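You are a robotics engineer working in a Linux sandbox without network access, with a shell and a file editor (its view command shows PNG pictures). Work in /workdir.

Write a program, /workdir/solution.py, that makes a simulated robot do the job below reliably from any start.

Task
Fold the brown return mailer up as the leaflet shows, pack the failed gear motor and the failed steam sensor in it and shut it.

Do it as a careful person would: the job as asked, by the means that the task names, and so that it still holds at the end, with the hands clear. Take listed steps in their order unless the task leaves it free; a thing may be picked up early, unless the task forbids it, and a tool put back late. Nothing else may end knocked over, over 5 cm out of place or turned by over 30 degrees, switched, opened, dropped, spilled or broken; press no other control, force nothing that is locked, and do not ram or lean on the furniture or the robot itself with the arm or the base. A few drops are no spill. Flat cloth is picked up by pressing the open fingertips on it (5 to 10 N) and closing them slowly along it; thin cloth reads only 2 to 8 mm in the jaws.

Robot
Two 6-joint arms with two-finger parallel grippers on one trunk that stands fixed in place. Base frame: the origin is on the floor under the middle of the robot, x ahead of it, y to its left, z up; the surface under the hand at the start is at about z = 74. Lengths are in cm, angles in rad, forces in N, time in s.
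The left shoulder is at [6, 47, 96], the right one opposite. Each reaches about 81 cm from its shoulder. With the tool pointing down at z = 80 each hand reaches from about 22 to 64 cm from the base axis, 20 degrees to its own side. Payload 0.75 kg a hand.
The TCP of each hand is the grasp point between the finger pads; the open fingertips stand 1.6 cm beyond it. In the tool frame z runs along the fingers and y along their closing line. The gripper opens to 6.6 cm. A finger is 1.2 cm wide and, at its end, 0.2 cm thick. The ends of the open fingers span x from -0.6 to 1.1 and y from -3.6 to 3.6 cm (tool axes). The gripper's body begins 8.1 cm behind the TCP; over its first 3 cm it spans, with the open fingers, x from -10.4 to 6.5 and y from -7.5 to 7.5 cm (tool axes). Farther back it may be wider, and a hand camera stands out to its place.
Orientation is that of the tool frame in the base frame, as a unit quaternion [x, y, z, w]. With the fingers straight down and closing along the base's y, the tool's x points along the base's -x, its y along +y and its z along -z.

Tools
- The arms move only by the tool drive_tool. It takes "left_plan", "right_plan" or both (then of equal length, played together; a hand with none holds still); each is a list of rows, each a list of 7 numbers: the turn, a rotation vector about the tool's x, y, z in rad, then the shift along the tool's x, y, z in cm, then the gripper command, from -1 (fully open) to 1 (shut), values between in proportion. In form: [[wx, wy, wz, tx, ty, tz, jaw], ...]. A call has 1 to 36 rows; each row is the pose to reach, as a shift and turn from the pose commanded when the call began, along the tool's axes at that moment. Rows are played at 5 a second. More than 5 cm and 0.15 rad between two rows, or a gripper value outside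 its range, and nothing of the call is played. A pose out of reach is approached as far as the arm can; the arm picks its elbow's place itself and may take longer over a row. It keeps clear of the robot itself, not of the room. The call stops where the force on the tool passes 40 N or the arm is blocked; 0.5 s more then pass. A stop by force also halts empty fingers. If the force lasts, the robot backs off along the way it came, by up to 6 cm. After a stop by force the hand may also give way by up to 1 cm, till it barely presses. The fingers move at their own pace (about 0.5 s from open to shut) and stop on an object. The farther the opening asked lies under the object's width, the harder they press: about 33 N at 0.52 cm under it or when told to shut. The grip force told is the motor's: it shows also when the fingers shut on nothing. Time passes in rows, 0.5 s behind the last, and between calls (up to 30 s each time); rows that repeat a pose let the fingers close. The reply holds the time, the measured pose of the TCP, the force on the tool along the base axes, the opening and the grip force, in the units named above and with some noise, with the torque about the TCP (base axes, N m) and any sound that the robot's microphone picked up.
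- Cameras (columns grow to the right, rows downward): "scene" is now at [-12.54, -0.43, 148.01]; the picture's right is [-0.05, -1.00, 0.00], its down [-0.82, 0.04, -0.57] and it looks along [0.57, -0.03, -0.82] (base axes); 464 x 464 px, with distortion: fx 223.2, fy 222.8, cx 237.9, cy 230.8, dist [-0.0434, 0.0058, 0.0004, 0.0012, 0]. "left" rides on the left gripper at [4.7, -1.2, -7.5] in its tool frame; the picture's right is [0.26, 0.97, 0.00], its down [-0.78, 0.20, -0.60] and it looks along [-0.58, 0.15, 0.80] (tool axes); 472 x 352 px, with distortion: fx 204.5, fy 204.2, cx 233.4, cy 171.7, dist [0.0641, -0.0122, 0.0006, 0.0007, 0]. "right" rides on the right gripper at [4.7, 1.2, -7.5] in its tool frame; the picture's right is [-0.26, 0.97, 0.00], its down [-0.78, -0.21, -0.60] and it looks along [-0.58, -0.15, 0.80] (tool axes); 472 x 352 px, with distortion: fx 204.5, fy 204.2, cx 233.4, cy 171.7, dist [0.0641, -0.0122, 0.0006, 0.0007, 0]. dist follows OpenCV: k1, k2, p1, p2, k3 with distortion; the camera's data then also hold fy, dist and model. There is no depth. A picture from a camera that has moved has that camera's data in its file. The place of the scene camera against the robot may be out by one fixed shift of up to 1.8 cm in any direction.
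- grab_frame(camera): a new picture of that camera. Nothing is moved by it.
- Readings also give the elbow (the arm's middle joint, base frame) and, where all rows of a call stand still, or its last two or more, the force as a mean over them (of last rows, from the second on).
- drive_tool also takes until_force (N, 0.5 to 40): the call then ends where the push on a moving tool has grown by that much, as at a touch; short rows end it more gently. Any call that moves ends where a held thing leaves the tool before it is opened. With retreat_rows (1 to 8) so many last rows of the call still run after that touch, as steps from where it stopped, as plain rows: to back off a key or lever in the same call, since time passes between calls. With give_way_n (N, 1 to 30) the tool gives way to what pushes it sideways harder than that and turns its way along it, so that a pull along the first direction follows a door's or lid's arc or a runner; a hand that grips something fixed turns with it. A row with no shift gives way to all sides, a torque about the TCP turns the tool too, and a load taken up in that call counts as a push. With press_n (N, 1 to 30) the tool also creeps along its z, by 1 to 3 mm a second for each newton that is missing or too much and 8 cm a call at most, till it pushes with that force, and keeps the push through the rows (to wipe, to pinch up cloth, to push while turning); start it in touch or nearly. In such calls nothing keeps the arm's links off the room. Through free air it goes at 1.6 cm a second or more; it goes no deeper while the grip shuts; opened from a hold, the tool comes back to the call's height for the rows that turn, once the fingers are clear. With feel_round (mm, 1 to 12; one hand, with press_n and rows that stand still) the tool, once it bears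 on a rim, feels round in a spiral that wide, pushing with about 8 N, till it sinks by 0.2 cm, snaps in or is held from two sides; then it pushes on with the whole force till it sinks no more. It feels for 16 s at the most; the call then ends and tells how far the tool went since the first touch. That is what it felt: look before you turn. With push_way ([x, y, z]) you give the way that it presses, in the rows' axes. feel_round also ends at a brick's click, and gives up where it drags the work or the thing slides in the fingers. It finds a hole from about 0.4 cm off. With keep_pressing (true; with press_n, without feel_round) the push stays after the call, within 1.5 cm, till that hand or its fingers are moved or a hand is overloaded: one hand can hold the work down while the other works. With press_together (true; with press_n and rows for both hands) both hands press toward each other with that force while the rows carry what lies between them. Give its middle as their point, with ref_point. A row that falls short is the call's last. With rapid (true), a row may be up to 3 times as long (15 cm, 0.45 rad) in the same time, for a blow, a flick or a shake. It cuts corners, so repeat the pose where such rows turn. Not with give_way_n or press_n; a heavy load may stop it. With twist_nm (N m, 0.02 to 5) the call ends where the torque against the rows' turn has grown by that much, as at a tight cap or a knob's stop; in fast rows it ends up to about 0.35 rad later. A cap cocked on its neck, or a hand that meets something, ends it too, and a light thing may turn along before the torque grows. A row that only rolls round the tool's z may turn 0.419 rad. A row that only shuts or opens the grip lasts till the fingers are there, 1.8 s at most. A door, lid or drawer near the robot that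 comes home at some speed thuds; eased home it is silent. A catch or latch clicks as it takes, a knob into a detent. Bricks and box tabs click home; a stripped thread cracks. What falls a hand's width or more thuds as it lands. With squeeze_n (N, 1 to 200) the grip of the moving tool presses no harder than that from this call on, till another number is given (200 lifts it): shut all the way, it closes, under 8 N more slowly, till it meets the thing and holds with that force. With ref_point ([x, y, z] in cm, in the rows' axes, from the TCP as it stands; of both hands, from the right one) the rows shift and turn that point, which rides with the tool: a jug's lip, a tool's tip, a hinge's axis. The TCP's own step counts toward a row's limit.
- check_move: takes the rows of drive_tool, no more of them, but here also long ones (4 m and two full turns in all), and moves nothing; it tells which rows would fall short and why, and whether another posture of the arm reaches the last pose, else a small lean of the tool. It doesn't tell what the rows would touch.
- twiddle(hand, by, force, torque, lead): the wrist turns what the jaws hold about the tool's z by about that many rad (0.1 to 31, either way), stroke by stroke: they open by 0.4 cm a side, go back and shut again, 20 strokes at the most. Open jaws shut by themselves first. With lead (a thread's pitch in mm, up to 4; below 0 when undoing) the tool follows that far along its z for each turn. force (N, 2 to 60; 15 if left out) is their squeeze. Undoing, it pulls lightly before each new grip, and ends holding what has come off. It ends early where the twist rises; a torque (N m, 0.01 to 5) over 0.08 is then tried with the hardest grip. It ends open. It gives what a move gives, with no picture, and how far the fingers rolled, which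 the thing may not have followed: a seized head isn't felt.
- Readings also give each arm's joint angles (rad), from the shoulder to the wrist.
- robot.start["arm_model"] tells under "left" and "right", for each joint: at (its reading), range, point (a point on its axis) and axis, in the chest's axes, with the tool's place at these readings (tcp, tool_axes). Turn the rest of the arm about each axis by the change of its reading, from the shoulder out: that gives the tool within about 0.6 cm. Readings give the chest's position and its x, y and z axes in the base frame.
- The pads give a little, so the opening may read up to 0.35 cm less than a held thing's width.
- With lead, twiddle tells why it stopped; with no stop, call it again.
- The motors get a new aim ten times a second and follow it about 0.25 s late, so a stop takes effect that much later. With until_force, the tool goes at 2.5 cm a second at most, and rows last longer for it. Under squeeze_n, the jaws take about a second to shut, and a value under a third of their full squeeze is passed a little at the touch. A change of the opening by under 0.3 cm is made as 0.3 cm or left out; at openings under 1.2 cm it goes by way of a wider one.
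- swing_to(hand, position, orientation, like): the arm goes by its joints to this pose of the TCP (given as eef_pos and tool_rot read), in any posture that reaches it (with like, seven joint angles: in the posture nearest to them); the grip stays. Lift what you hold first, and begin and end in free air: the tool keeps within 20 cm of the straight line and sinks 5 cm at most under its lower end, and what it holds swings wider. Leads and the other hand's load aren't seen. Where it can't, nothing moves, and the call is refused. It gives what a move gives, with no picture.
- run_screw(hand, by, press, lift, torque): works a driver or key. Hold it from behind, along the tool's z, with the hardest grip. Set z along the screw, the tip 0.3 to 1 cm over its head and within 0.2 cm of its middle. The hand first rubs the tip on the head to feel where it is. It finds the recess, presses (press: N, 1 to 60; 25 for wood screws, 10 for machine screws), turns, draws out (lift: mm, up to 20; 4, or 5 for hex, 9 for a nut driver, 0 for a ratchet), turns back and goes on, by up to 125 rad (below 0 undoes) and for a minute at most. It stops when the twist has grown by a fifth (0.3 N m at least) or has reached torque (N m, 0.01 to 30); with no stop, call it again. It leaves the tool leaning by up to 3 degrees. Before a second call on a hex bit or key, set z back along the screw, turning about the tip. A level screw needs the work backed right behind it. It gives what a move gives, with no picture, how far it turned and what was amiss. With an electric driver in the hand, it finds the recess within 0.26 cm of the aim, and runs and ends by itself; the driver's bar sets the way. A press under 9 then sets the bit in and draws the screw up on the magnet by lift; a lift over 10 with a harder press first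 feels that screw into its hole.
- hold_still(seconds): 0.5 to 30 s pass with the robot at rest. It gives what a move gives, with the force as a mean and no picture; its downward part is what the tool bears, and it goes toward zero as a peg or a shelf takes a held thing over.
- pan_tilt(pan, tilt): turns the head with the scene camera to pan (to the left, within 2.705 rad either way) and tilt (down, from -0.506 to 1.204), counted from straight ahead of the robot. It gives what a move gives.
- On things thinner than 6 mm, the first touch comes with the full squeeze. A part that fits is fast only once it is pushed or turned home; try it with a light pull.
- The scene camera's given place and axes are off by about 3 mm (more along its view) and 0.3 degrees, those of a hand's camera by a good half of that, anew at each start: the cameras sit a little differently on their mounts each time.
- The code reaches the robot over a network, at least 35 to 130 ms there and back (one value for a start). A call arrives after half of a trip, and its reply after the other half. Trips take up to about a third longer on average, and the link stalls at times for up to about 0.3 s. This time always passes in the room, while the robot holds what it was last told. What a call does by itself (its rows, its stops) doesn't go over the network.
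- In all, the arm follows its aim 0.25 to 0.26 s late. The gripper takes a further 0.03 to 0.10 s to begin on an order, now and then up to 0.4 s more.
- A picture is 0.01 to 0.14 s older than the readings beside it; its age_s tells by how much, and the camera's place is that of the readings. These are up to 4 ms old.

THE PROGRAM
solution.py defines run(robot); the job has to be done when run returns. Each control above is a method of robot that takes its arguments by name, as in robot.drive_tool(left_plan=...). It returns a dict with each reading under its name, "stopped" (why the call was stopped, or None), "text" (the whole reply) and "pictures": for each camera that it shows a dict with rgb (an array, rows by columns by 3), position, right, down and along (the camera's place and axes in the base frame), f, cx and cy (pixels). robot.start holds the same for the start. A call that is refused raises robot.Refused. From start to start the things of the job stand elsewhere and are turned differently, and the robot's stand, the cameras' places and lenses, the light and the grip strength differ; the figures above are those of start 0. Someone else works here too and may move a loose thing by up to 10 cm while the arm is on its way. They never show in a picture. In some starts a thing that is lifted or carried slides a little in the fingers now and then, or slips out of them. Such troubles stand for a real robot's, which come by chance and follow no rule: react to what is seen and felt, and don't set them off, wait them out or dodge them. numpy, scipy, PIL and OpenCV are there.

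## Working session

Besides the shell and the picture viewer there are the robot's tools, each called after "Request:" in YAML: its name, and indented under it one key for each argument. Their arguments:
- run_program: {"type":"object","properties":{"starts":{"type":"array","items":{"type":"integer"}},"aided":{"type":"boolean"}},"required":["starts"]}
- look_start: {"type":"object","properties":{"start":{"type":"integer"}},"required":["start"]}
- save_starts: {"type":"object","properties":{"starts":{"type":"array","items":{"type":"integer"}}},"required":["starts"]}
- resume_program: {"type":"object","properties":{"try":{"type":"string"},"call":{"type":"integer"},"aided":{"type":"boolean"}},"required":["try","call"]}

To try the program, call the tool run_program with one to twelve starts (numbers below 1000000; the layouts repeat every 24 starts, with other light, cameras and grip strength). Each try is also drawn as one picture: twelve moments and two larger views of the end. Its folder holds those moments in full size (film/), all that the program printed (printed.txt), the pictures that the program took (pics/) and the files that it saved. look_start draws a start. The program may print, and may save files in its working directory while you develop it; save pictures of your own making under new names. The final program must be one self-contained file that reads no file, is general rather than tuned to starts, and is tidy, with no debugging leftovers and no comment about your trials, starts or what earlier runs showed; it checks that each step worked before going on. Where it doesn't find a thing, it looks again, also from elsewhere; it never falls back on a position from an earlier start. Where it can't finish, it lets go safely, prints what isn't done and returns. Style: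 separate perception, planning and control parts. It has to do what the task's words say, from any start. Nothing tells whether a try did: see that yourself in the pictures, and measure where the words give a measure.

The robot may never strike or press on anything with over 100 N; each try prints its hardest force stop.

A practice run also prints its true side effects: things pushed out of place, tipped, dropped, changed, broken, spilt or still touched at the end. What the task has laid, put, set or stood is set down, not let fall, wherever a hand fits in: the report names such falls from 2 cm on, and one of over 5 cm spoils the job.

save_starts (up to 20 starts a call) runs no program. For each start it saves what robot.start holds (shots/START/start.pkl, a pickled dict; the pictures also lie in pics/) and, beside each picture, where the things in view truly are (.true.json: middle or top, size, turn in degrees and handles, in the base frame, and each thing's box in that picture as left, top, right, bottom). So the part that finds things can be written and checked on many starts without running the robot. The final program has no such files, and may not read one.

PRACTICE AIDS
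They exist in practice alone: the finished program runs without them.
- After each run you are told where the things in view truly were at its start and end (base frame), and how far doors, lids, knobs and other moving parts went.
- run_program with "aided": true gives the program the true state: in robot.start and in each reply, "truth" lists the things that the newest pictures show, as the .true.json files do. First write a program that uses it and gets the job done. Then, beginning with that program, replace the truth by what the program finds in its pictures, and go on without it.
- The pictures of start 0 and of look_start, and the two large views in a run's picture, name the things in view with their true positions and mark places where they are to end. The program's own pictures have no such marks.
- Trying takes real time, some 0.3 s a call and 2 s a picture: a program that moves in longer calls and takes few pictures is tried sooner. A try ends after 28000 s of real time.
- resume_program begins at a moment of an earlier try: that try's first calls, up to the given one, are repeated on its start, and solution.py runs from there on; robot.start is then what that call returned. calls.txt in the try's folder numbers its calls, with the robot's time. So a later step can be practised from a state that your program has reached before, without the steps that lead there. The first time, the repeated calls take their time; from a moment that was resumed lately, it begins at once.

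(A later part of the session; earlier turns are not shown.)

View /workdir/start0/pics/000_scene.png

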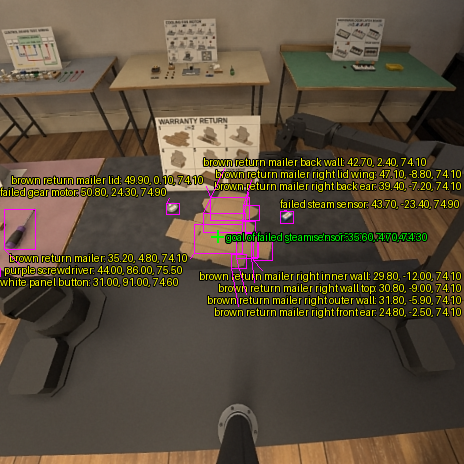

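```bash
cd /workdir; cat dev/ops.py; cat dev/lib.py | head -60; cat dev/mont.py
```

```text
from hx import *
import hx
def sind(a): return np.sin(np.radians(a))
def cosd(a): return np.cos(np.radians(a))
def lift_edge(b,h,at,out,aim,pitch=88,angle=25,N=16,sq=9,step=0.23):
    """inner tip at `at` (x,y), outer finger toward `out`"""
    IN=tuple(-np.array(out));sg=np.sign(out[0]*sind(aim)+out[1]*cosd(aim))
    z0=0.32+0.95*max(0,cosd(pitch))
    def G(tilt,z=z0,w=6.6,cmd=None):
        g=S((*at,z),(aim,pitch,0,sg*tilt),w,IN);return replace(g,opening=w if cmd is None else cmd)
    def sh(t): T=b.st(h);b.show(t+f' in{T.tip(b[h],IN)} out{T.tip(b[h],out)} w{b[h].width} t{b.last["time"]}')
    for attempt in range(3):
        S=b.st(h)
        b.reach({h:[G(-2,4),G(-2,z0+0.8)]},tries=2);b.move({h:G(-2,z0+0.05)},step=0.3)
        b.press(h,DN,N,rows=6,keep_pressing=True)
        for i in range(3):
            e=step-(S.tip(b[h],IN)[2]-S.tip(b[h],out)[2])
            if abs(e)<0.03:break
            b.press(h,DN,N,path=[G(0)]+[G(-np.degrees(e/6.6))]*2,keep_pressing=True)
        b.press(h,DN,N,path=[G(0),G(0,cmd=0)],squeeze_n=sq,keep_pressing=True);sh('squeeze')
        w=b[h].width
        b.press(h,DN,N,path=[G(14*k/4,w=w,cmd=0) for k in range(5)],keep_pressing=True);sh('tilt')
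        if hx.DRY or b[h].width>w-0.4:break
        let_go(b,h)
    else: raise Trouble('no lift')
    b.press(h,DN,N,path=[G(14+(angle-14)*k/3,w=w,cmd=0) for k in range(4)],keep_pressing=True);sh('tilt')
    let_go(b,h);sh('let go')
def let_go(b,h,up=3,w=6.6):
    b[h].rebase();p=b[h].pose();z=p.R[:,2];w0=b[h].width;rise=abs(p.R[2,1])*(w-w0)/2
    b.move({h:[replace(p,opening=w).shifted(UP*(0.5+rise)),replace(p,opening=w).shifted(UP*(up+rise)-z)]},step=1.0,squeeze_n=200)
def wall_grip(S,s,th,X=10,r=4.2,beta=55,w=0,back=0):
    return S((X+back*cosd(beta),s*(4.9+(r+back*sind(beta))*cosd(th)),0.15+(r+back*sind(beta))*sind(th)),(0,beta,0,s*(th-90)),w)
def park(b,h):
    return b.st(h)((20,0,16),(20,80,0,0),6.6)
def hold(b,h,at,att,N=17,via=(4,0,8)):
    S=b.st(h);z0=0.32+0.95*cosd(att[1])*abs(cosd(att[2]))
    b.reach({h:[S(vec(*at,z0)+via,att),S((*at,z0+0.8),att)]},tries=1,within=0.3);b.move({h:S((*at,z0+0.05),att)},step=0.3)
    b.press(h,DN,N,rows=6,keep_pressing=True);b.show('hold',h)
def unhold(b,h,by=(6,0,8)):
    S=b.st(h);b[h].rebase();p=b[h].pose();b.move({h:[p.shifted(UP*1.0),p.shifted(S.way(*by))]})


def HOME(h,x=33.5,y=0,yaw=-90,side=None): return Stance(h,vec(x,y,74),turn(UP,yaw),side)
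def front_wall(b,h):
    o=OTHER[h];X=2.8;OUT=(0,-1,0);att=(0,78,0,4);be=78
    lift_edge(b,h,(X,-4.35),OUT,0,angle=30,sq=10);S=b.st(h)
    b.move({h:S((X,-11.4,3),att,6.6,OUT),o:b.st(o)((8,2.4,9),(-10,55,0,0))})
    hold(b,o,(3,2.4),(-10,55,0,0),20)
    b.reach({h:S((X,-11.2,1.0),att,6.6,OUT)},tries=1);b.move({h:S((X,-11.1,0.45),att,6.6,OUT)},step=0.4);b.show('behind',h,finger=OUT)
    b.press(h,S.way(0,1,0),3.5,rows=7);b.show('in',h,finger=OUT)
    for i in range(6):
        z=S.tip(b[h],OUT)[2]
        if z>3.9 or (hx.DRY and i>2):break
        b.press(h,S.way(0,1,0),3.5,rows=8,shift=UP*min(2.2,4.9-z));b.show('up',h,finger=OUT)
    S=b.st(h);G=lambda th,w=0,back=0,r=3.8:wall_grip(S,-1,th,X,r,be,w,back);f=S.way(0,1,0)
    b.move({h:[S((X,-6.2,4.2),(0,be,0,0),2.5,OUT).pushing(f),G(85,1.0),G(85,0)]},step=0.5);b.show('pinch',h)
    b.reach({h:G(85)},tries=0)
    unhold(b,o);b.move({o:park(b,o)});b.show('alone',h)
    S=HOME(h);b.reach({h:G(85)},tries=1);b.show('home',h);th=85
    for a in(115,130,140):
        b.move({h:[G(x).pushing(DN*5) for x in np.linspace(th,a,int(a-th)//4+1)[1:]]});th=a;b.show(f'fold {a}',h)
    b.wait(3);b.pic('scene');b.show('held',h)
    b.move({h:[G(x) for x in np.arange(138,80,-4)]});b.show('back',h)
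    b.move({h:[G(82,3),G(82,3,5)]},step=1.5);b.show('free',h)
    b.move({h:S((12,0,12),(45,85,0,0),6.6)});b.pic('scene');b.show('free',h)
def ear_grip(S,th,e,p,a,s,w=0,off=0.0,back=0):
    """rear pad (or the middle, w=0) on the back ear: a beyond its crease, s up the wall, fingers p from the ear's length"""
    up=vec(0,cosd(th),sind(th));n=vec(0,-sind(th),cosd(th));X=vec(1,0,0)
    out=cosd(e)*X+sind(e)*n;m=cosd(e)*n-sind(e)*X
    tip=vec(8,4.9,0.15)+a*out+s*up+(w/2-off)*m;z=-(cosd(p)*out+sind(p)*up);tip=tip-back*z
    z=S.way(*z);y=S.way(*-m)*(1 if S.hand==LEFT else -1);R=np.c_[np.cross(y,z),y,z]
    return Goal(S.origin+S.way(*tip)-TIP_AHEAD*z,R,w)
def back_wall(b,h,stage=0):
    o=OTHER[h];S=b.st(h)
    if stage<1:
        b.move({h:S((14,4,18),(45,85,0,0),6.6)})
        b.swing(h,wall_grip(S,1,105,6.8,4.6,38,3,12),True);b.show('swung',h)
        hold(b,o,(0.3,-0.4),(20,66,-65,0),20,via=(1,0,10));S=b.st(h)
    P=[(0,40,0,.3,4.6,6.6),(10,38,0,0,4.6,6.6),(20,34,4,-.4,4.6,6),(35,27,10,-.8,4.5,5),(50,16,18,-1,4.4,4),(65,5,32,-1.2,4.2,3)]
    G=[ear_grip(S,*p) for p in P]
    b.move({h:[ear_grip(S,60,10,38,4,5,3,back=6).shifted(UP*3),ear_grip(S,30,30,20,4,4,5,back=3).shifted(UP*4),G[0].shifted(S.way(5.5,-1,4))]})
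    b.reach({h:G[0].shifted(S.way(5,-1,1))},tries=1);b.show('ready',h,finger=LO)
    b.move({h:G[0].shifted(S.way(4.8,-1,0.15))},step=0.4);b.show('down',h,finger=LO)
    b.move({h:G[0].shifted(S.way(2,-0.3,0.1))},step=0.6);b.show('under',h,finger=LO)
    b.move({h:G[0].shifted(S.way(0,0,0.1)).pushing(S.way(-1.5,0,0))},step=0.6);b.show('under',h,finger=LO)
    for p,g in zip(P[1:],G[1:]):
        b.move({h:g.pushing(S.way(-2,-sind(p[0])*3,cosd(p[0])*3))},step=1);b.show(f'sweep {p[0]}',h,finger=(0,1,-1))
    W=lambda th,w=0,back=0:ear_grip(S,th,0,40,-1.2,4.2,w,back=back)
    b.move({h:[W(65,1.0).pushing(S.way(0,-2,1)),W(65).pushing(S.way(0,-2,1))]},step=0.5);b.show('pinch',h);b.pic('scene')
    unhold(b,o,(3,-1,3));b.move({o:park(b,o)});b.show('alone',h);th=65
    for a in(90,115,130,138):
        b.move({h:[W(x).pushing(DN*(5 if x>85 else 2)) for x in np.linspace(th,a,int(a-th)//4+1)[1:]]});th=a;b.show(f'fold {a}',h)
    b.wait(3);b.pic('scene');b.show('held',h)
    b.move({h:[W(x) for x in np.arange(136,80,-4)]});b.show('back',h)
    b.move({h:[W(82,3),W(82,3,7)]},step=1.5);b.pic('scene');b.show('free',h)
def span(S,upper,lower,Y,roll,bank=0):
    """tips at two (X,z) points of the cross-section"""
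    d=vec(*lower)-vec(*upper);pitch=np.degrees(np.arctan2(d[0],-d[1]));m=(vec(*lower)+vec(*upper))/2
    return S((m[0],Y,m[1]),(0,pitch,roll,bank),np.linalg.norm(d))
def ear_pt(sg,th,e,a,s,d):
    up=vec(0,sg*cosd(th),sind(th));n=vec(0,-sg*sind(th),cosd(th));X=vec(1,0,0)
    return vec(8,sg*4.9,0.15)+a*(cosd(e)*X+sind(e)*n)+s*up-d*(cosd(e)*n-sind(e)*X)
def grip_front(b,h,X=2.2,be=53,r=3.9):
    S=b.st(h);th=b.ang('F') if not hx.DRY else 78
    G=lambda th,w=0,back=0:wall_grip(S,-1,th,X,r,be,w,back)
    sh=S.way(0,-r*(cosd(th)-cosd(88)),0)
    b.reach({h:[G(88,3.5,10).shifted(sh),G(88,3.5,3.5).shifted(sh)]},tries=1,within=0.3);b.reach({h:G(88,3.5).shifted(sh)},tries=1,within=0.2);b.move({h:[G(88).shifted(sh)]*2});b.show('grip',h)
    S=HOME(h,35);b.move({h:b[h].goal.shifted(UP*0.6)});b.reach({h:G(88).shifted(UP*0.6)},tries=1,within=0.2);b.move({h:G(88)});b.show('home',h)
    b.mem['grip']=G(88)
def bear(b,h,N=10):
    b.press(h,DN,N,rows=6,keep_pressing=True);b.show('bear',h)
def release_front(b,h):
    b[h].rebase();b.reach({h:b[h].pose().shifted(UP*0.1)},tries=0);p=replace(b[h].pose(),opening=3.5);S=b.st(h)
    b.move({h:[p,p,p.shifted(S.way(1.5,0,5)),park(b,h)]});b.show('released',h)
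def ears(b,h):
    S=b.st(h);att=(0,40,-90,0)
    for sg,th in((1,77),(-1,88)):
        G=lambda e,d=0.7,a=3.2:S(ear_pt(sg,th,e,a,2.8,d),att)
        b.move({h:[S((16,sg*7,8),att)]});b.reach({h:[G(0,1.6,6.5),G(0,1.6)]},tries=1,within=0.3);b.show('ear',h)
        for a0,a1 in((0,90),(90,125),(125,138)):
            b.move({h:[G(e).pushing((1+e/70)*unit(G(e+1).p-G(e).p)) for e in np.linspace(a0,a1,(a1-a0)//10+1)[1:]]},step=0.7);b.show(f'ear {a1}',h)
        b.move({h:[G(120),G(100),G(80,1,3.5),G(80,4,3.5).shifted(UP*2)]},step=1.5);b.show('off',h)
    b.move({h:S((16,0,8),att)});b.pic('scene');b.show('ears',h)
def ear(b,h,sg,e0=0):
    S=b.st(h);att=(0,40,-90,0)
    th=(lambda e:88) if sg<0 else (lambda e:np.interp(e,(90,150),(77,64)))
    G=lambda e,d=0.7,a=3.2:S(ear_pt(sg,th(e),e,a,2.2,d),att)
    b.move({h:G(e0,1.6,3.2).shifted(S.way(5,0,3))});b.reach({h:G(e0,1.6)},tries=1,within=0.3);b.show('ear',h)
    for a0,a1 in((e0,120),(120,145 if sg>0 else 138)):
        b.move({h:[G(e).pushing((1+e/70)*unit(G(e+1).p-G(e).p)) for e in np.linspace(a0,a1,(a1-a0)//10+1)[1:]]},step=0.7);b.show(f'ear {a1}',h)
    b.move({h:[G(120),G(100),G(80,1,3.5),G(80,4,3.5).shifted(UP*2)]},step=1.5);b.show('off',h)
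def straighten(b,h):
    S=b.st(h);att=(-22,20,-90,0);G=lambda x,y,z:S((x,y,z),att)
    b.move({h:[G(18,12,10),G(13,14.5,9.5),G(6,12.5,9)]});b.show('behind',h)
    b.move({h:G(6,3.6,9.5).pushing(S.way(0,-2,0))},step=1);b.show('pushed',h)
    b.move({h:[G(6,9.5,9.3)]},step=0.5);b.move({h:[G(13,12.5,9.5),G(18,10,10)]});b.show('straight',h)
def raise_side(b,h):
    o=OTHER[h];S=b.st(h);Y=-1;att=(0,40,-90,0);G=lambda x,z,y=Y:S((x,y,z),att)
    b.move({h:G(23,5)});b[o].rebase();g=b.mem['grip'];b.reach({o:g.shifted(UP*3)},tries=1);b.show('lifted',o)
    b.reach({h:G(21.5,1.0)},tries=1);b.move({h:[G(21,0.6),G(19.0,0.6)]},step=0.5);b.show('under',h);b.pic('scene',h)
    b.move({h:G(18.7,1.5),o:g},step=0.5);b.show('down',h);bear(b,o)
    for x,z in((17.4,4.5),(15,7.3),(11.8,9.0),(8.3,9.3)):
        b.move({h:G(x,z)},step=1);b.show(f'up {x}',h)
def roll(b,h,first=0):
    S=b.st(h);Y=-1;f=S.way(-2,0,0)
    for u,l,bank in[((6.3,9.0),(10.3,4.3),0),((4.4,8.0),(8.5,3.1),0),((3.8,6.2),(8.5,3),0),((3.9,4.6),(8.5,3),4),((4.7,3.2),(8.5,2.8),8),((6.1,2.3),(8.5,2.2),8)][first:]:
        b.move({h:span(S,u,l,Y,-90,bank).pushing(f)},step=0.5);b.show(f'roll {u}',h,finger=(-1,0,0))
    b.pic('scene');g=span(S,(7.3,1.9),(8.5,1.9),Y,-90,8)
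    b.move({h:[replace(g,opening=1.6).pushing(DN*3)]*2});b.show('near',h)
    b.move({h:[replace(g,opening=0).pushing(DN*3)]*3});b.show('click',h)
    b.move({h:[replace(g,opening=0).pushing(DN*15)]*3});b.show('down',h)
    b.move({h:[replace(g,opening=0)]*2+[replace(g,opening=3)]*3});b.show('open',h)
    b.move({h:[span(S,(6,4.5),(9.2,4),Y,-90,4),span(S,(6.3,7.2),(9.5,5.6),Y,-90),S((18,-1,12),(0,65,-90,0),3)]});b.pic('scene');b.show('free',h)
def grip_lid(b,h,X=5.8,be=30,r=7.3,to=93):
    S=b.st(h);th=b.ang('B')
    G=lambda th,w=0,back=0:wall_grip(S,1,th,X,r,be,w,back)
    b.reach({h:[G(th,3.5,13),G(th,3.5,7.5)]},tries=1,within=0.3);b.reach({h:G(th,3.5)},tries=1,within=0.2);b.move({h:[G(th)]*2});b.show('grip',h)
    b.move({h:[G(x) for x in np.linspace(th,to,7)[1:]]});b.reach({h:G(to)},tries=1);b.show('upright',h)
    b.mem['grip']=G(to);b.mem['assume']={'back':90}
def raise_side(b,h,Y=-1):
    o=OTHER[h];S=b.st(h);att=(0,40,-90,0);G=lambda x,z,y=Y:S((x,y,z),att)
    b.move({h:G(23,5)});b[o].rebase();g=b.mem['grip'];b.reach({o:g.shifted(UP*3)},tries=1);b.show('lifted',o)
    b.reach({h:G(21.5,1.0)},tries=1);b.move({h:[G(21,0.6),G(19.0,0.6)]},step=0.5);b.show('under',h);b.pic('scene',h)
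    b.move({h:G(18.7,1.5),o:g},step=0.5);b.show('down',o);bear(b,o)
    for x,z in((17.4,4.5),(15,7.3),(11.8,9.0),(8.3,9.3)):
        b.move({h:G(x,z)},step=1);b.show(f'up {x}',h)
def go(b,paths,**k):
    for i in range(3):
        if not b.move(paths,**k):return
def roll(b,h,Y=-0.8,first=0):
    S=b.st(h);f=S.way(-2,0,0)
    for u,l,bank in[((6.3,9.0),(10.3,4.3),0),((4.4,8.0),(8.5,3.2),0),((3.8,6.2),(8.5,3.2),4),((3.9,4.8),(8.5,3.3),14),((4.8,3.7),(8.5,3.3),24),((6.1,3.3),(8.5,3.3),26),((7.1,3.3),(8.5,3.3),26)][first:]:
        go(b,{h:span(S,u,l,Y,-90,bank).pushing(f)},step=0.5);b.show(f'roll {u}',h,finger=(-1,0,0))
    g=replace(span(S,(7.5,3.3),(8.5,3.3),Y,-90,26),opening=0)
    go(b,{h:[g]*3});b.show('click',h);b.pic('scene')
    go(b,{h:[replace(g,opening=3)]*3});b.show('open',h)
def ear(b,h,sg,e0=0,th=88,to=140):
    S=b.st(h);att=(0,40,-90,0)
    G=lambda e,d=0.7,a=3.2:S(ear_pt(sg,th,e,a,2.2,d),att)
    b.move({h:G(e0,1.6,3.2).shifted(S.way(5,0,3))});b.reach({h:G(e0,1.6)},tries=1,within=0.3);b.show('ear',h)
    for a0,a1 in((e0,120),(120,to)):
        b.move({h:[G(e).pushing((1+e/70)*unit(G(e+1).p-G(e).p)) for e in np.linspace(a0,a1,(a1-a0)//10+1)[1:]]},step=0.7);b.show(f'ear {a1}',h)
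    b.move({h:[G(120),G(100),G(80,1,3.5),G(80,4,3.5).shifted(UP*2)]},step=1.5);b.show('off',h)
def lid_pose(S,B,lean=0,w=0,back=0,X=5.6,be=30,up=0.9):
    th=B-lean;r=up+back*sind(be)
    return S((X+back*cosd(be),4.9+5.78*cosd(B)+r*cosd(th),0.15+5.78*sind(B)+r*sind(th)),(0,be,0,th-90),w)
def grip_lid(b,h,to=80):
    S=b.st(h);th=b.ang('B');G=lambda th,w=0,back=0:lid_pose(S,th,0,w,back)
    b.reach({h:[G(th,3.5,13),G(th,3.5,7.5)]},tries=1,within=0.3);b.reach({h:G(th,3.5)},tries=1,within=0.2);b.move({h:[G(th)]*2});b.show('grip',h)
    b.move({h:[G(x) for x in np.linspace(th,to,4)[1:]]});b.reach({h:G(to)},tries=1);b.show('upright',h)
    b.mem['grip']=G(to)
def span3(S,U,Lw,aim):
    """upper and lower fingertip, fingers pointing along aim"""
    U,Lw=vec(*U),vec(*Lw);c=unit(Lw-U);hz=vec(-cosd(aim),sind(aim),0)
    p=np.arctan2(-(hz@c),-c[2]);z=S.way(*(hz*np.cos(p)-UP*np.sin(p)));y=S.way(*c)
    y*=np.sign(y@S.orientation(0,45,-90)[:,1]);R=np.c_[np.cross(y,z),y,z]
    return Goal(S.origin+S.way(*(U+Lw)/2)-TIP_AHEAD*z,R,np.linalg.norm(Lw-U))
def raise_side(b,h,Y=-1):
    o=OTHER[h];S=b.st(h);att=(0,40,-90,0);G=lambda x,z,y=Y:S((x,y,z),att)
    b.move({h:G(23,5)});b[o].rebase();g=b.mem['grip'];b.reach({o:g.shifted(UP*2)},tries=1);b.show('lifted',o)
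    b.reach({h:G(21.5,1.0)},tries=1);b.move({h:[G(21,0.6),G(19.0,0.6)]},step=0.5);b.show('under',h)
    b.move({h:G(18.5,1.5),o:g},step=0.5);b.move({o:g.pushing(DN*7)});b.show('down',o)
    b.move({h:[G(x,z) for x,z in((17.2,4.5),(14.8,7.2),(11.8,8.8),(8.5,9.2))]},step=1);b.show(f'up',h)
def square_back(b,o):
    S=b.st(o);f=DN*8
    b.move({o:[lid_pose(S,B,l).pushing(f+S.way(0,-k,0)) for B,l,k in((84,3,1),(92,10,2),(102,20,4))]},step=0.5);b.show('at stop',o)
    t=S.tip(b[o]);S2=Stance(o,S.origin+S.way(0,t[1]-(4.9+5.78*cosd(96)+0.9*cosd(82)),0),S.axes)
    b.move({o:lid_pose(S2,89,12).pushing(f+S.way(0,-1,0))},step=0.3);b.show('square',o)
    b.mem['assume']={'back':90,'lid':-12}
def corner(b,h):
    S=b.st(h);f=S.way(-2,0,0);fy=S.way(-1.5,2.5,0);u=(-1,0,1)
    P=[((7.0,-2.6,9.0),(10.5,-3.6,4.6),5,f),((6.6,-3.2,8.8),(9.3,-7.0,4.3),20,f),((6.3,-3.0,8.6),(7.3,-7.0,4.0),22,f),((6.2,-2.2,8.6),(7.3,-5.5,3.9),22,fy),
       ((4.8,-2.2,7.8),(7.3,-5.5,3.4),22,fy),((4.4,-2.6,6.2),(7.3,-5.5,2.8),20,fy),((4.6,-3.0,5.0),(7.3,-5.5,2.3),18,fy+DN*2),
       ((4.6,-3.2,5.0),(9.3,-5.8,2.3),8,f+DN*2),((4.5,-2.6,4.8),(9.2,-3.5,2.5),0,f+DN*2)]
    for U,Lw,a,F in P:
        go(b,{h:span3(S,U,Lw,a).pushing(F)},step=0.5);b.show(f'corner {U} {Lw} lower {S.tip(b[h],(1,-1,-1))}',h,finger=u)
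def roll(b,h,Y=-1.5,first=0):
    S=b.st(h);f=S.way(-2,0,0)
    for u,l,bank in[((4.3,4.3),(8.5,3.0),6),((5.0,3.3),(8.5,3.0),13),((6.1,2.9),(8.5,2.9),16),((7.1,2.8),(8.5,2.8),16)][first:]:
        go(b,{h:span(S,u,l,Y,-90,bank).pushing(f)},step=0.5);b.show(f'roll {u}',h,finger=(-1,0,0))
< truncated lines 221-385 >
...W(a,c),o:F(a+1).pushing(DN*3)},step=0.7);b.show(f'flatten {a} {c}',(h,o))
    b.move({h:[W(0,th).pushing(DN*5) for th in(68,80,92)],o:F(0).pushing(DN*2)},step=0.7);b.show('upright',(h,o))
    b.move({h:W(0,92).pushing(DN*12)})
    release_front(b,o);b.show('alone',h);S=H(h);th=92
    for a in(115,130,145):
        b.move({h:[fork(S,1,t,6.3,5.0,38,38).pushing(DN*8) for t in np.linspace(th,a,int(a-th)//4+1)[1:]]});th=a;b.show(f'fold {a}',h)
    b.wait(20);b.pic('scene');b.show('held',h)
    b.move({h:[fork(S,1,t,6.3,5.0,38,38).pushing(DN*(t-86)/8) for t in np.linspace(141,86,14)]});b.show('back',h)
    b.mem['grip']=W(0,86)
def e_of(th): return np.interp(th,(0,20,90,143),(35,30,6,-14))
def ear_pinch(S,th,w=0,p=30,a=0.5,s=3.6,e=None,back=0):
    return ear_grip(S,th,e_of(th) if e is None else e,p,a,s,w,w/2,back)
def propped(S,lift):
    """front hinge lifted, flap's end on the table"""
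    return tilted(S,-np.degrees(lift/30.2),lift)
def e_of(th): return np.interp(th,(0,20,90,143),(40,33,5,-22))
def front_fold(b,h):
    o=OTHER[h];X,r,be=b.mem['front']
    unhold(b,o);b.move({o:park(b,o)});b.show('alone',h)
    G=lambda th:wall_grip(HOME(h,35,-6,-110),-1,th,X,r,be)
    b[h].rebase();b.move({h:b[h].goal.shifted(UP*0.8)});b.reach({h:G(82).shifted(UP*0.9)},tries=1,within=0.2);b.show('home',h);th=82
    for a in(115,135,146):
        b.move({h:[G(x).pushing(DN*8) for x in np.linspace(th,a,int(a-th)//4+1)[1:]]});th=a;b.show(f'fold {a}',h)
    b.wait(15);b.show('held',h)
    b.move({h:[G(x).pushing(DN*(x-86)/8) for x in np.linspace(140,86,14)]});b.show('back',h)
def back_wall(b,h):
    o=OTHER[h];X,r,be=b.mem['front'];H=lambda h:HOME(h,35,2,-72);S=H(h)
    F=lambda lift,th:wall_grip(propped(H(o),lift),-1,th,X,r,be)
    W=lambda lift,th,w=0,**k:ear_pinch(propped(S,lift),th,w,28,**k)
    b.move({o:[b[o].goal.shifted(UP),F(1.5,82),F(4.8,74)]});b.reach({o:F(4.8,74)},tries=1,within=0.2);b.show('propped',o)
    b.swing(h,W(4.8,0,4).shifted(S.way(9,0,7)),True);b.show('swung',h)
    b.reach({h:W(4.8,0,4).shifted(S.way(7,0,0.2))},tries=1,within=0.3);b.pic('scene',h);b.reach({h:W(4.8,0,4)},tries=1,within=0.2);b.show('around',h)
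    b.move({h:[W(4.8,0)]*3});b.show('pinch',h)
    for l,c in((3,15),(1.2,30),(0,45)):
        b.move({h:W(l,c),o:F(l,80)},step=0.7);b.show(f'flatten {l} {c}',(h,o))
    b.move({h:W(0,60).pushing(DN*2)});release_front(b,o);b.show('alone',h);th=60
    for a in(90,115,130,145):
        b.move({h:[W(0,t).pushing(DN*4) for t in np.linspace(th,a,int(a-th)//4+1)[1:]]});th=a;b.show(f'fold {a}',h)
    b.wait(15);b.pic('scene');b.show('held',h)
    b.move({h:[W(0,t).pushing(DN*(t-86)/15) for t in np.linspace(141,84,14)]});b.show('back',h)
    b.move({h:[W(0,84,2)]*2+[W(0,84,2,back=7)]});b.pic('scene');b.show('free',h)
def grip_lid(b,h,to=88,home=None):
    S=b.st(h);th=b.ang('B') if not hx.DRY else 85;G=lambda th,w=0,back=0:lid_pose(S,th,0,w,back)
    b.reach({h:[G(th,3.5,13),G(th,3.5,7.5)]},tries=1,within=0.3);b.reach({h:G(th,3.5)},tries=1,within=0.2);b.move({h:[G(th)]*2});b.show('grip',h)
    if home is not None:
        b.move({h:b[h].goal.shifted(UP*0.5)});S=home;b.reach({h:G(th).shifted(UP*0.5)},tries=1,within=0.2)
        if hx.DRY:b.th['brown return mailer'].update(centre=list(S.origin),yaw=np.degrees(np.arctan2(S.axes[1,0],S.axes[0,0])))
    b.reach({h:G(to)},tries=1);b.mem['grip']=G(to);b.move({h:G(to).pushing(DN*12)});b.show('upright',h)
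def ear(b,h,sg,th,a=3.0,s=3.4):
    S=b.st(h);att=(0,31,0,sg*(th-90));fr=(0,-sg,0)
    G=lambda e,d,w=4.2:S(ear_pt(sg,th,e,a,s,d),att,w,fr)
    b.reach({h:[G(0,2.2).shifted(S.way(5,0,4)),G(0,1.9)]},tries=1,within=0.3);b.show('ear',h,finger=fr)
    for E in (np.linspace(10,60,6),np.linspace(70,125,6)):
        b.move({h:[G(e,np.interp(e,(0,40),(0.9,0.25)),np.interp(e,(100,125),(4.2,3.3))).pushing((0.5+e/50)*unit(G(e+1,0).p-G(e,0).p)) for e in E]},step=0.7);b.show(f'swept',h,finger=fr)
    W=lambda w:S(ear_pt(sg,th,180,a*0.75,s,0.2-w/2),att,w)
    b.move({h:[W(2.0),W(1.3),replace(W(0.8),opening=0),W(2.0),W(4.2)]},step=0.7);b.show('pinched',h)
    b.move({h:[W(5).shifted(S.way(2.5,0,3.2)),W(5).shifted(S.way(8,0,5))]},step=1.5);b.show('off',h)
def carry(b,h,G,home):
    b.move({h:b[h].goal.shifted(UP*0.5)});b.reach({h:G.shifted(UP*0.5)},tries=1,within=0.2)
    if hx.DRY:b.th['brown return mailer'].update(centre=list(home.origin),yaw=np.degrees(np.arctan2(home.axes[1,0],home.axes[0,0])))
def grip_front(b,h,home=None,X=2.2,be=55,r=3.9,to=84):
    S=b.st(h);th=85;G=lambda th,w=0,back=0:wall_grip(S,-1,th,X,r,be,w,back)
    b.reach({h:[G(th,3.5,10),G(th,3.5,3.5)]},tries=1,within=0.3);b.reach({h:G(th,3.5)},tries=1,within=0.2);b.move({h:[G(th)]*2});b.show('grip',h)
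    if home is not None:S=home;carry(b,h,G(th),home)
    b.reach({h:G(to)},tries=1);b.mem['grip']=G(to);b.move({h:G(to).pushing(DN*12)});b.show('upright',h)
def release(b,h):
    g=b.mem['grip'];b.move({h:g});p=replace(g,opening=3)
    b.move({h:[p,p,p.shifted(-7*p.R[:,2]+UP*2),park(b,h)]});b.show('released',h)
def side_ears(b,h,yaw):
    o=OTHER[h]
    grip_front(b,o,HOME(o,39,0,yaw));ear(b,h,-1,84);b.move({h:park(b,h)});release(b,o)
    grip_lid(b,o,84);ear(b,h,1,84);b.move({h:park(b,h)});b.pic('scene',h)
def raise_side(b,h,Y=-1,lift=3.5):
    o=OTHER[h];S=b.st(h);G=lambda x,z,p=40:S((x,Y,z),(0,p,-90,0));g=b.mem['grip']
    b.move({h:G(23,6,46),o:g.shifted(UP*lift)});b.reach({o:g.shifted(UP*lift)},tries=1);b.show('lifted',o)
    b.reach({h:G(22,1.4,46)},tries=1);b.move({h:G(19.0,1.3,46)},step=0.5);b.show('under',h);b.pic('scene',h)
    b.move({h:G(18.3,2.6,42),o:g},step=0.5);b.move({o:g.pushing(DN*7)});b.show('down',o)
    b.move({h:[G(x,z) for x,z in((17.2,4.5),(14.8,7.2),(11.8,8.8),(8.5,9.2))]},step=1);b.show(f'up',h)
def roll(b,h,Y=-1.5):
    S=b.st(h);f=S.way(-2,0,0)
    for u,l,bank in[((6.3,9),(10.3,4.3),0),((4.4,8),(8.5,3.2),0),((4.1,6.2),(8.5,3.2),0),((4.3,4.3),(8.5,3.0),6),((5.0,3.3),(8.5,3.0),13),((6.2,2.9),(8.5,2.9),16)]:
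        go(b,{h:span(S,u,l,Y,-90,bank).pushing(f)},step=0.5);b.show(f'roll {u}',h,finger=(-1,0,0))
    for w,z in((1.9,2.9),(1.55,2.9),(1.25,2.9),(1.25,2.4),(1.25,2.0),(0.9,1.7),(0.9,1.4)):
        b.move({h:[span(S,(8.5-w,z),(8.5,z),Y,-90,16).pushing(DN*2)]*2},step=0.5);b.show(f'close {w} {z}',h,finger=(-1,0,0))
        if 'click' in b.last['text']:break
    leave_wall(b,h)
def side_wall(b,h):
    o=OTHER[h];home=HOME(o,36,0,-90);G=lid_pose(home,88,10);carry(b,o,G,home);b.reach({o:G},tries=1);b.mem['grip']=G;b.show('home',o)
    raise_side(b,h);roll(b,h);b.mem['grip']=lid_pose(home,88,0)
def raise_side(b,h,Y=-1,lift=3.5):
    o=OTHER[h];S=b.st(h);G=lambda x,z,p=40:S((x,Y,z),(0,p,-90,0));g=b.mem['grip']
    b.move({h:G(23,6,46),o:g.shifted(UP*lift)});b.reach({o:g.shifted(UP*lift)},tries=1);b.show('lifted',o)
    b.reach({h:G(22,1.4,46)},tries=1);b.move({h:G(19.0,1.3,46)},step=0.5);b.show('under',h)
    b.move({h:G(18.3,2.6,42),o:g},step=0.5);b.move({o:g.pushing(DN*10)});b.show('down',o)
    b.move({h:[G(x,z) for x,z in((17.2,4.5),(14.8,7.2),(11.8,8.8),(8.5,9.2))]},step=1);b.show(f'up',h)
    So=b.st(o);b.move({o:[lid_pose(So,B,l).pushing(DN*12+So.way(0,-k,0)) for B,l,k in((87,3,1),(90,8,2))]},step=0.5);b.show('squared',o)
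def roll(b,h,Y=-1.3):
    S=b.st(h);f=S.way(-2,0,0)
    for u,l,bank in[((6.3,9),(10.3,4.3),0),((4.4,8),(8.5,3.2),0),((4.1,6.2),(8.5,3.2),4),((4.3,4.3),(8.5,3.0),9),((5.0,3.3),(8.5,3.0),14),((6.2,2.9),(8.5,2.9),17)]:
        go(b,{h:span(S,u,l,Y,-90,bank).pushing(f)},step=0.5);b.show(f'roll {u}',h,finger=(-1,0,0))
    for w,z in((1.9,2.9),(1.55,2.9),(1.25,2.9),(1.25,2.4),(1.25,2.0),(0.9,1.7),(0.9,1.4)):
        b.move({h:[span(S,(8.5-w,z),(8.5,z),Y,-90,17).pushing(DN*2)]*2},step=0.5);b.show(f'close {w} {z}',h,finger=(-1,0,0))
        if 'click' in b.last['text']:break
    leave_wall(b,h)
def side_wall(b,h):
    o=OTHER[h];raise_side(b,h);roll(b,h);b.mem['grip']=lid_pose(b.st(o),88,0)
def click(b,h,Y=-1.3):
    for sq in(10,18):
        b[h].rebase();p=b[h].pose();S=b.st(h)
        g=replace(span(S,(7.55,2.9),(8.45,2.9),Y,-90,17),opening=0)
        go(b,{h:[replace(g,opening=1.6)]*2+[g]*3},squeeze_n=sq);b.show(f'squeezed {sq}',h)
        for dz in(0.5,1.0,1.5):
            b.move({h:g.shifted(DN*dz).pushing(DN*sq)},step=0.15);b.show(f'down {dz}',h)
            if 'click' in b.last['text']:return
def raise_side(b,h,Y=-1,lift=3.5):
    o=OTHER[h];S=b.st(h);G=lambda x,z,p=40:S((x,Y,z),(0,p,-90,0));g=b.mem['grip']
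    b.move({h:G(23,6,46),o:g.shifted(UP*lift)});b.reach({o:g.shifted(UP*lift)},tries=1);b.show('lifted',o)
    b.reach({h:G(22,1.4,46)},tries=1);b.move({h:G(19.0,1.3,46)},step=0.5);b.show('under',h)
    b.move({h:G(18.3,2.6,42),o:g},step=0.5);b.move({o:g.pushing(DN*10)});b.show('down',o)
    b.move({h:[G(x,z) for x,z in((17.2,4.5),(14.8,7.2),(11.8,8.8),(8.5,9.2))]},step=1);b.show(f'up',h)
def roll(b,h,Y=-1.1):
    S=b.st(h);f=S.way(-2,0,0)
    for u,l,bank in[((6.3,9),(10.3,4.3),0),((4.4,8),(8.5,3.2),0),((4.1,6.0),(8.5,3.2),7),((4.3,4.2),(8.5,3.0),15),((5.0,3.2),(8.5,3.0),19),((6.2,3.0),(8.5,3.0),19),((6.9,3.0),(8.5,3.0),19)]:
        go(b,{h:span(S,u,l,Y,-90,bank).pushing(f)},step=0.5);b.show(f'roll {u}',h,finger=(-1,0,0))
    g=replace(span(S,(7.55,3.0),(8.45,3.0),Y,-90,19),opening=0);z=g.R[:,2]
    for sq in(12,20):
        go(b,{h:[g]*3},squeeze_n=sq);b.show(f'squeezed {sq}',h)
        for dz in(0.5,1.0,1.4):
            if 'click' in b.last['text']:return
            b.move({h:g.shifted(z*dz).pushing(z*sq)},step=0.15);b.show(f'down {dz}',h)
        if 'click' in b.last['text']:return
        go(b,{h:[replace(b[h].goal,opening=1.6,force=0*z)]*2+[replace(g,opening=1.6)]})
def side_wall(b,h):
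    raise_side(b,h);roll(b,h);leave_wall(b,h)
def leave_wall(b,h):
    b[h].rebase();p=replace(b[h].pose(),opening=2.2);S=b.st(h)
    go(b,{h:[p,p]},squeeze_n=200);b.move({h:[p.shifted(-6*p.R[:,2]),park(b,h)]});b.show('free',h)
def release(b,h):
    g=b.mem['grip'];b.move({h:g});b[h].rebase();p=replace(b[h].pose(),opening=3)
    b.move({h:[p,p,p.shifted(-8*p.R[:,2]+UP*1),p.shifted(-8*p.R[:,2]+b.st(h).way(4,0,4)),park(b,h)]});b.show('released',h)
import numpy as np, cv2, pickle, builtins
_log=open('log.txt','a',buffering=1) if 'runs' in __import__('os').getcwd() else None
def print(*a,**k): builtins.print(*a,**k,file=_log)
from scipy.spatial.transform import Rotation as Rot
np.set_printoptions(precision=2,suppress=True,linewidth=200)
A=lambda *a: np.array(a,float)
def unit(v): v=np.asarray(v,float); return v/np.linalg.norm(v)
def frame(z, x=None, y=None):
    z=unit(z)
    if x is None:
        x=np.cross(y,z)
    x=np.array(x,float);x=unit(x-z*(x@z))
    return np.column_stack([x,np.cross(z,x),z])
def rot(axis,deg): return Rot.from_rotvec(unit(axis)*np.radians(deg)).as_matrix()
def rv(R): return Rot.from_matrix(R).as_rotvec()
def rod(a,t):
    K=np.array([[0,-a[2],a[1]],[a[2],0,-a[0]],[-a[1],a[0],0]]);return np.eye(3)+np.sin(t)*K+(1-np.cos(t))*K@K
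class Kin:
    J=[0,1,3,4,5,6]
    def __init__(s,m):
        s.at=np.array(m['at'])[s.J];s.rng=np.array(m['range'])[s.J];s.pt=np.array(m['point'])[s.J]+[0,0,96];s.ax=np.array([unit(m['axis'][j]) for j in s.J])
        s.tcp=np.array(m['tcp'])+[0,0,96];s.R=Rot.from_matrix(np.array(m['tool_axes']).T).as_matrix()
    def fk(s,q,full=False):
        R=np.eye(3);t=np.zeros(3);P=[];Ax=[]
        for i in range(6):
            P.append(R@s.pt[i]+t);Ax.append(R@s.ax[i])
            Ri=rod(s.ax[i],q[i]-s.at[i]);t=t+R@(s.pt[i]-Ri@s.pt[i]);R=R@Ri
        p=R@s.tcp+t
        return (p,R@s.R,np.array(P),np.array(Ax)) if full else (p,R@s.R)
    def jac(s,q):
        p,R,P,Ax=s.fk(q,True);return np.vstack([np.cross(Ax,p-P).T,Ax.T])
    def ik(s,p,R,q,n=60):
        q=np.array(q,float)
        for _ in range(n):
            p0,R0,P,Ax=s.fk(q,True);e=np.r_[p-p0,20*rv(R@R0.T)]
            if np.linalg.norm(e)<1e-2:break
            J=np.vstack([np.cross(Ax,p0-P).T,20*Ax.T])
            d=np.linalg.solve(J.T@J+0.5*np.eye(6),J.T@e);d*=min(1,0.3/np.abs(d).max())
            q=np.clip(q+d,s.rng[:,0],s.rng[:,1])
        return q,np.linalg.norm(e)
def project(cam,P):
    d=np.atleast_2d(P)-cam['position'];z=d@cam['along'];x=d@cam['right']/z;y=d@cam['down']/z
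    k1,k2,p1,p2,k3=cam['dist'];r=x*x+y*y;g=1+k1*r+k2*r*r+k3*r**3
    return np.c_[cam['cx']+cam['f']*(x*g+2*p1*x*y+p2*(r+2*x*x)),cam['cy']+cam['fy']*(y*g+p1*(r+2*y*y)+2*p2*x*y)]
def rays(cam,uv):
    K=np.array([[cam['f'],0,cam['cx']],[0,cam['fy'],cam['cy']],[0,0,1]])
    n=cv2.undistortPointsIter(np.asarray(uv,float).reshape(-1,1,2),K,np.array(cam['dist'],float),None,None,(3,30,1e-6)).reshape(-1,2)
    return n[:,:1]*cam['right']+n[:,1:]*cam['down']+np.array(cam['along'])
SH={'front wall':'F','back wall':'B','lid':'L','tuck flap':'T','left front ear':'lfe','right front ear':'rfe','left back ear':'lbe','right back ear':'rbe',
 'left outer wall':'lo','left wall top':'lt','left inner wall':'li','right outer wall':'ro','right wall top':'rt','right inner wall':'ri','left lid wing':'lw','right lid wing':'rw'}
KP=A(60,240,210,30,100,15);LAG=A(1.5,11,7.5,2,4,1)*1e-3
DRY=False;PLAT_X=17.8;PLAT_Z=84
def _box(x,y,z,d=1.5):
    g=[np.linspace(a,b,max(2,int(abs(b-a)/d)+1)) for a,b in(x,y,z)];G=np.stack(np.meshgrid(*g,indexing='ij'),-1)
    m=np.ones(G.shape[:3],bool);m[1:-1,1:-1,1:-1]=False;return G[m]
BODY=np.vstack([_box((-2.3,2.5),(-7.7,7.7),(-10.2,-7.6)),_box((4,6.5),(-2,2),(-9.3,-7)),_box((-10.8,-6),(-2.2,2.2),(-14,-9.8)),_box((-4,2),(-2,2),(-14,-10)),_box((-2.8,2.8),(-2.8,2.8),(-23,-14))])
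FING=np.array([(x*(0.6+0.35*min(d,6.3))+0.25,0.1+y*(0.1+0.42*min(d,6.2)),1.6-d) for d in np.arange(0,9.1,1) for x in(-1,0,1) for y in(0,1)])
HAND_BODY0=2*len(FING)
def hand_pts(jaw):
    w=(1-jaw)*3.3/2;f=FING+[0,w,0];return np.vstack([f,f*[1,-1,1],BODY])
import sys,cv2,numpy as np,glob
# mont.py run cols scale names...
def mont(ims,cols):
    h=max(i.shape[0] for i in ims);w=max(i.shape[1] for i in ims)
    ims=[cv2.copyMakeBorder(i,0,h-i.shape[0],0,w-i.shape[1],0) for i in ims]
    while len(ims)%cols: ims.append(np.zeros_like(ims[0]))
    return np.vstack([np.hstack(ims[i:i+cols]) for i in range(0,len(ims),cols)])
if __name__=='__main__':
    run=glob.glob(f'/workdir/runs/{sys.argv[1]}_*')[0];cols=int(sys.argv[2]);sc=float(sys.argv[3]);ims=[]
    for n in sys.argv[4:]:
        for f in sorted(glob.glob(f'{run}/pics/*{n}*.png')):
            im=cv2.imread(f)
            if 'scene' in f:
                import json;from lib import project
                c={k:np.array(v) for k,v in json.load(open(f[:-3]+'json')).items()};u=project(c,[[37,0,80]])[0].astype(int)
                im=cv2.resize(cv2.getRectSubPix(im,(157,117),(float(u[0]),float(u[1]))),(472,352),interpolation=cv2.INTER_CUBIC)
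            else: im=im[::-1,::-1].copy()
            im=(255*(im/255.)**0.75).astype(np.uint8)
            im=cv2.resize(im,None,fx=sc,fy=sc,interpolation=cv2.INTER_CUBIC)
            cv2.putText(im,f.split('/')[-1][:-4],(4,16),0,0.55,(0,255,255),2);ims.append(im)
    cv2.imwrite('/workdir/tmp/a.png',mont(ims,cols))
```

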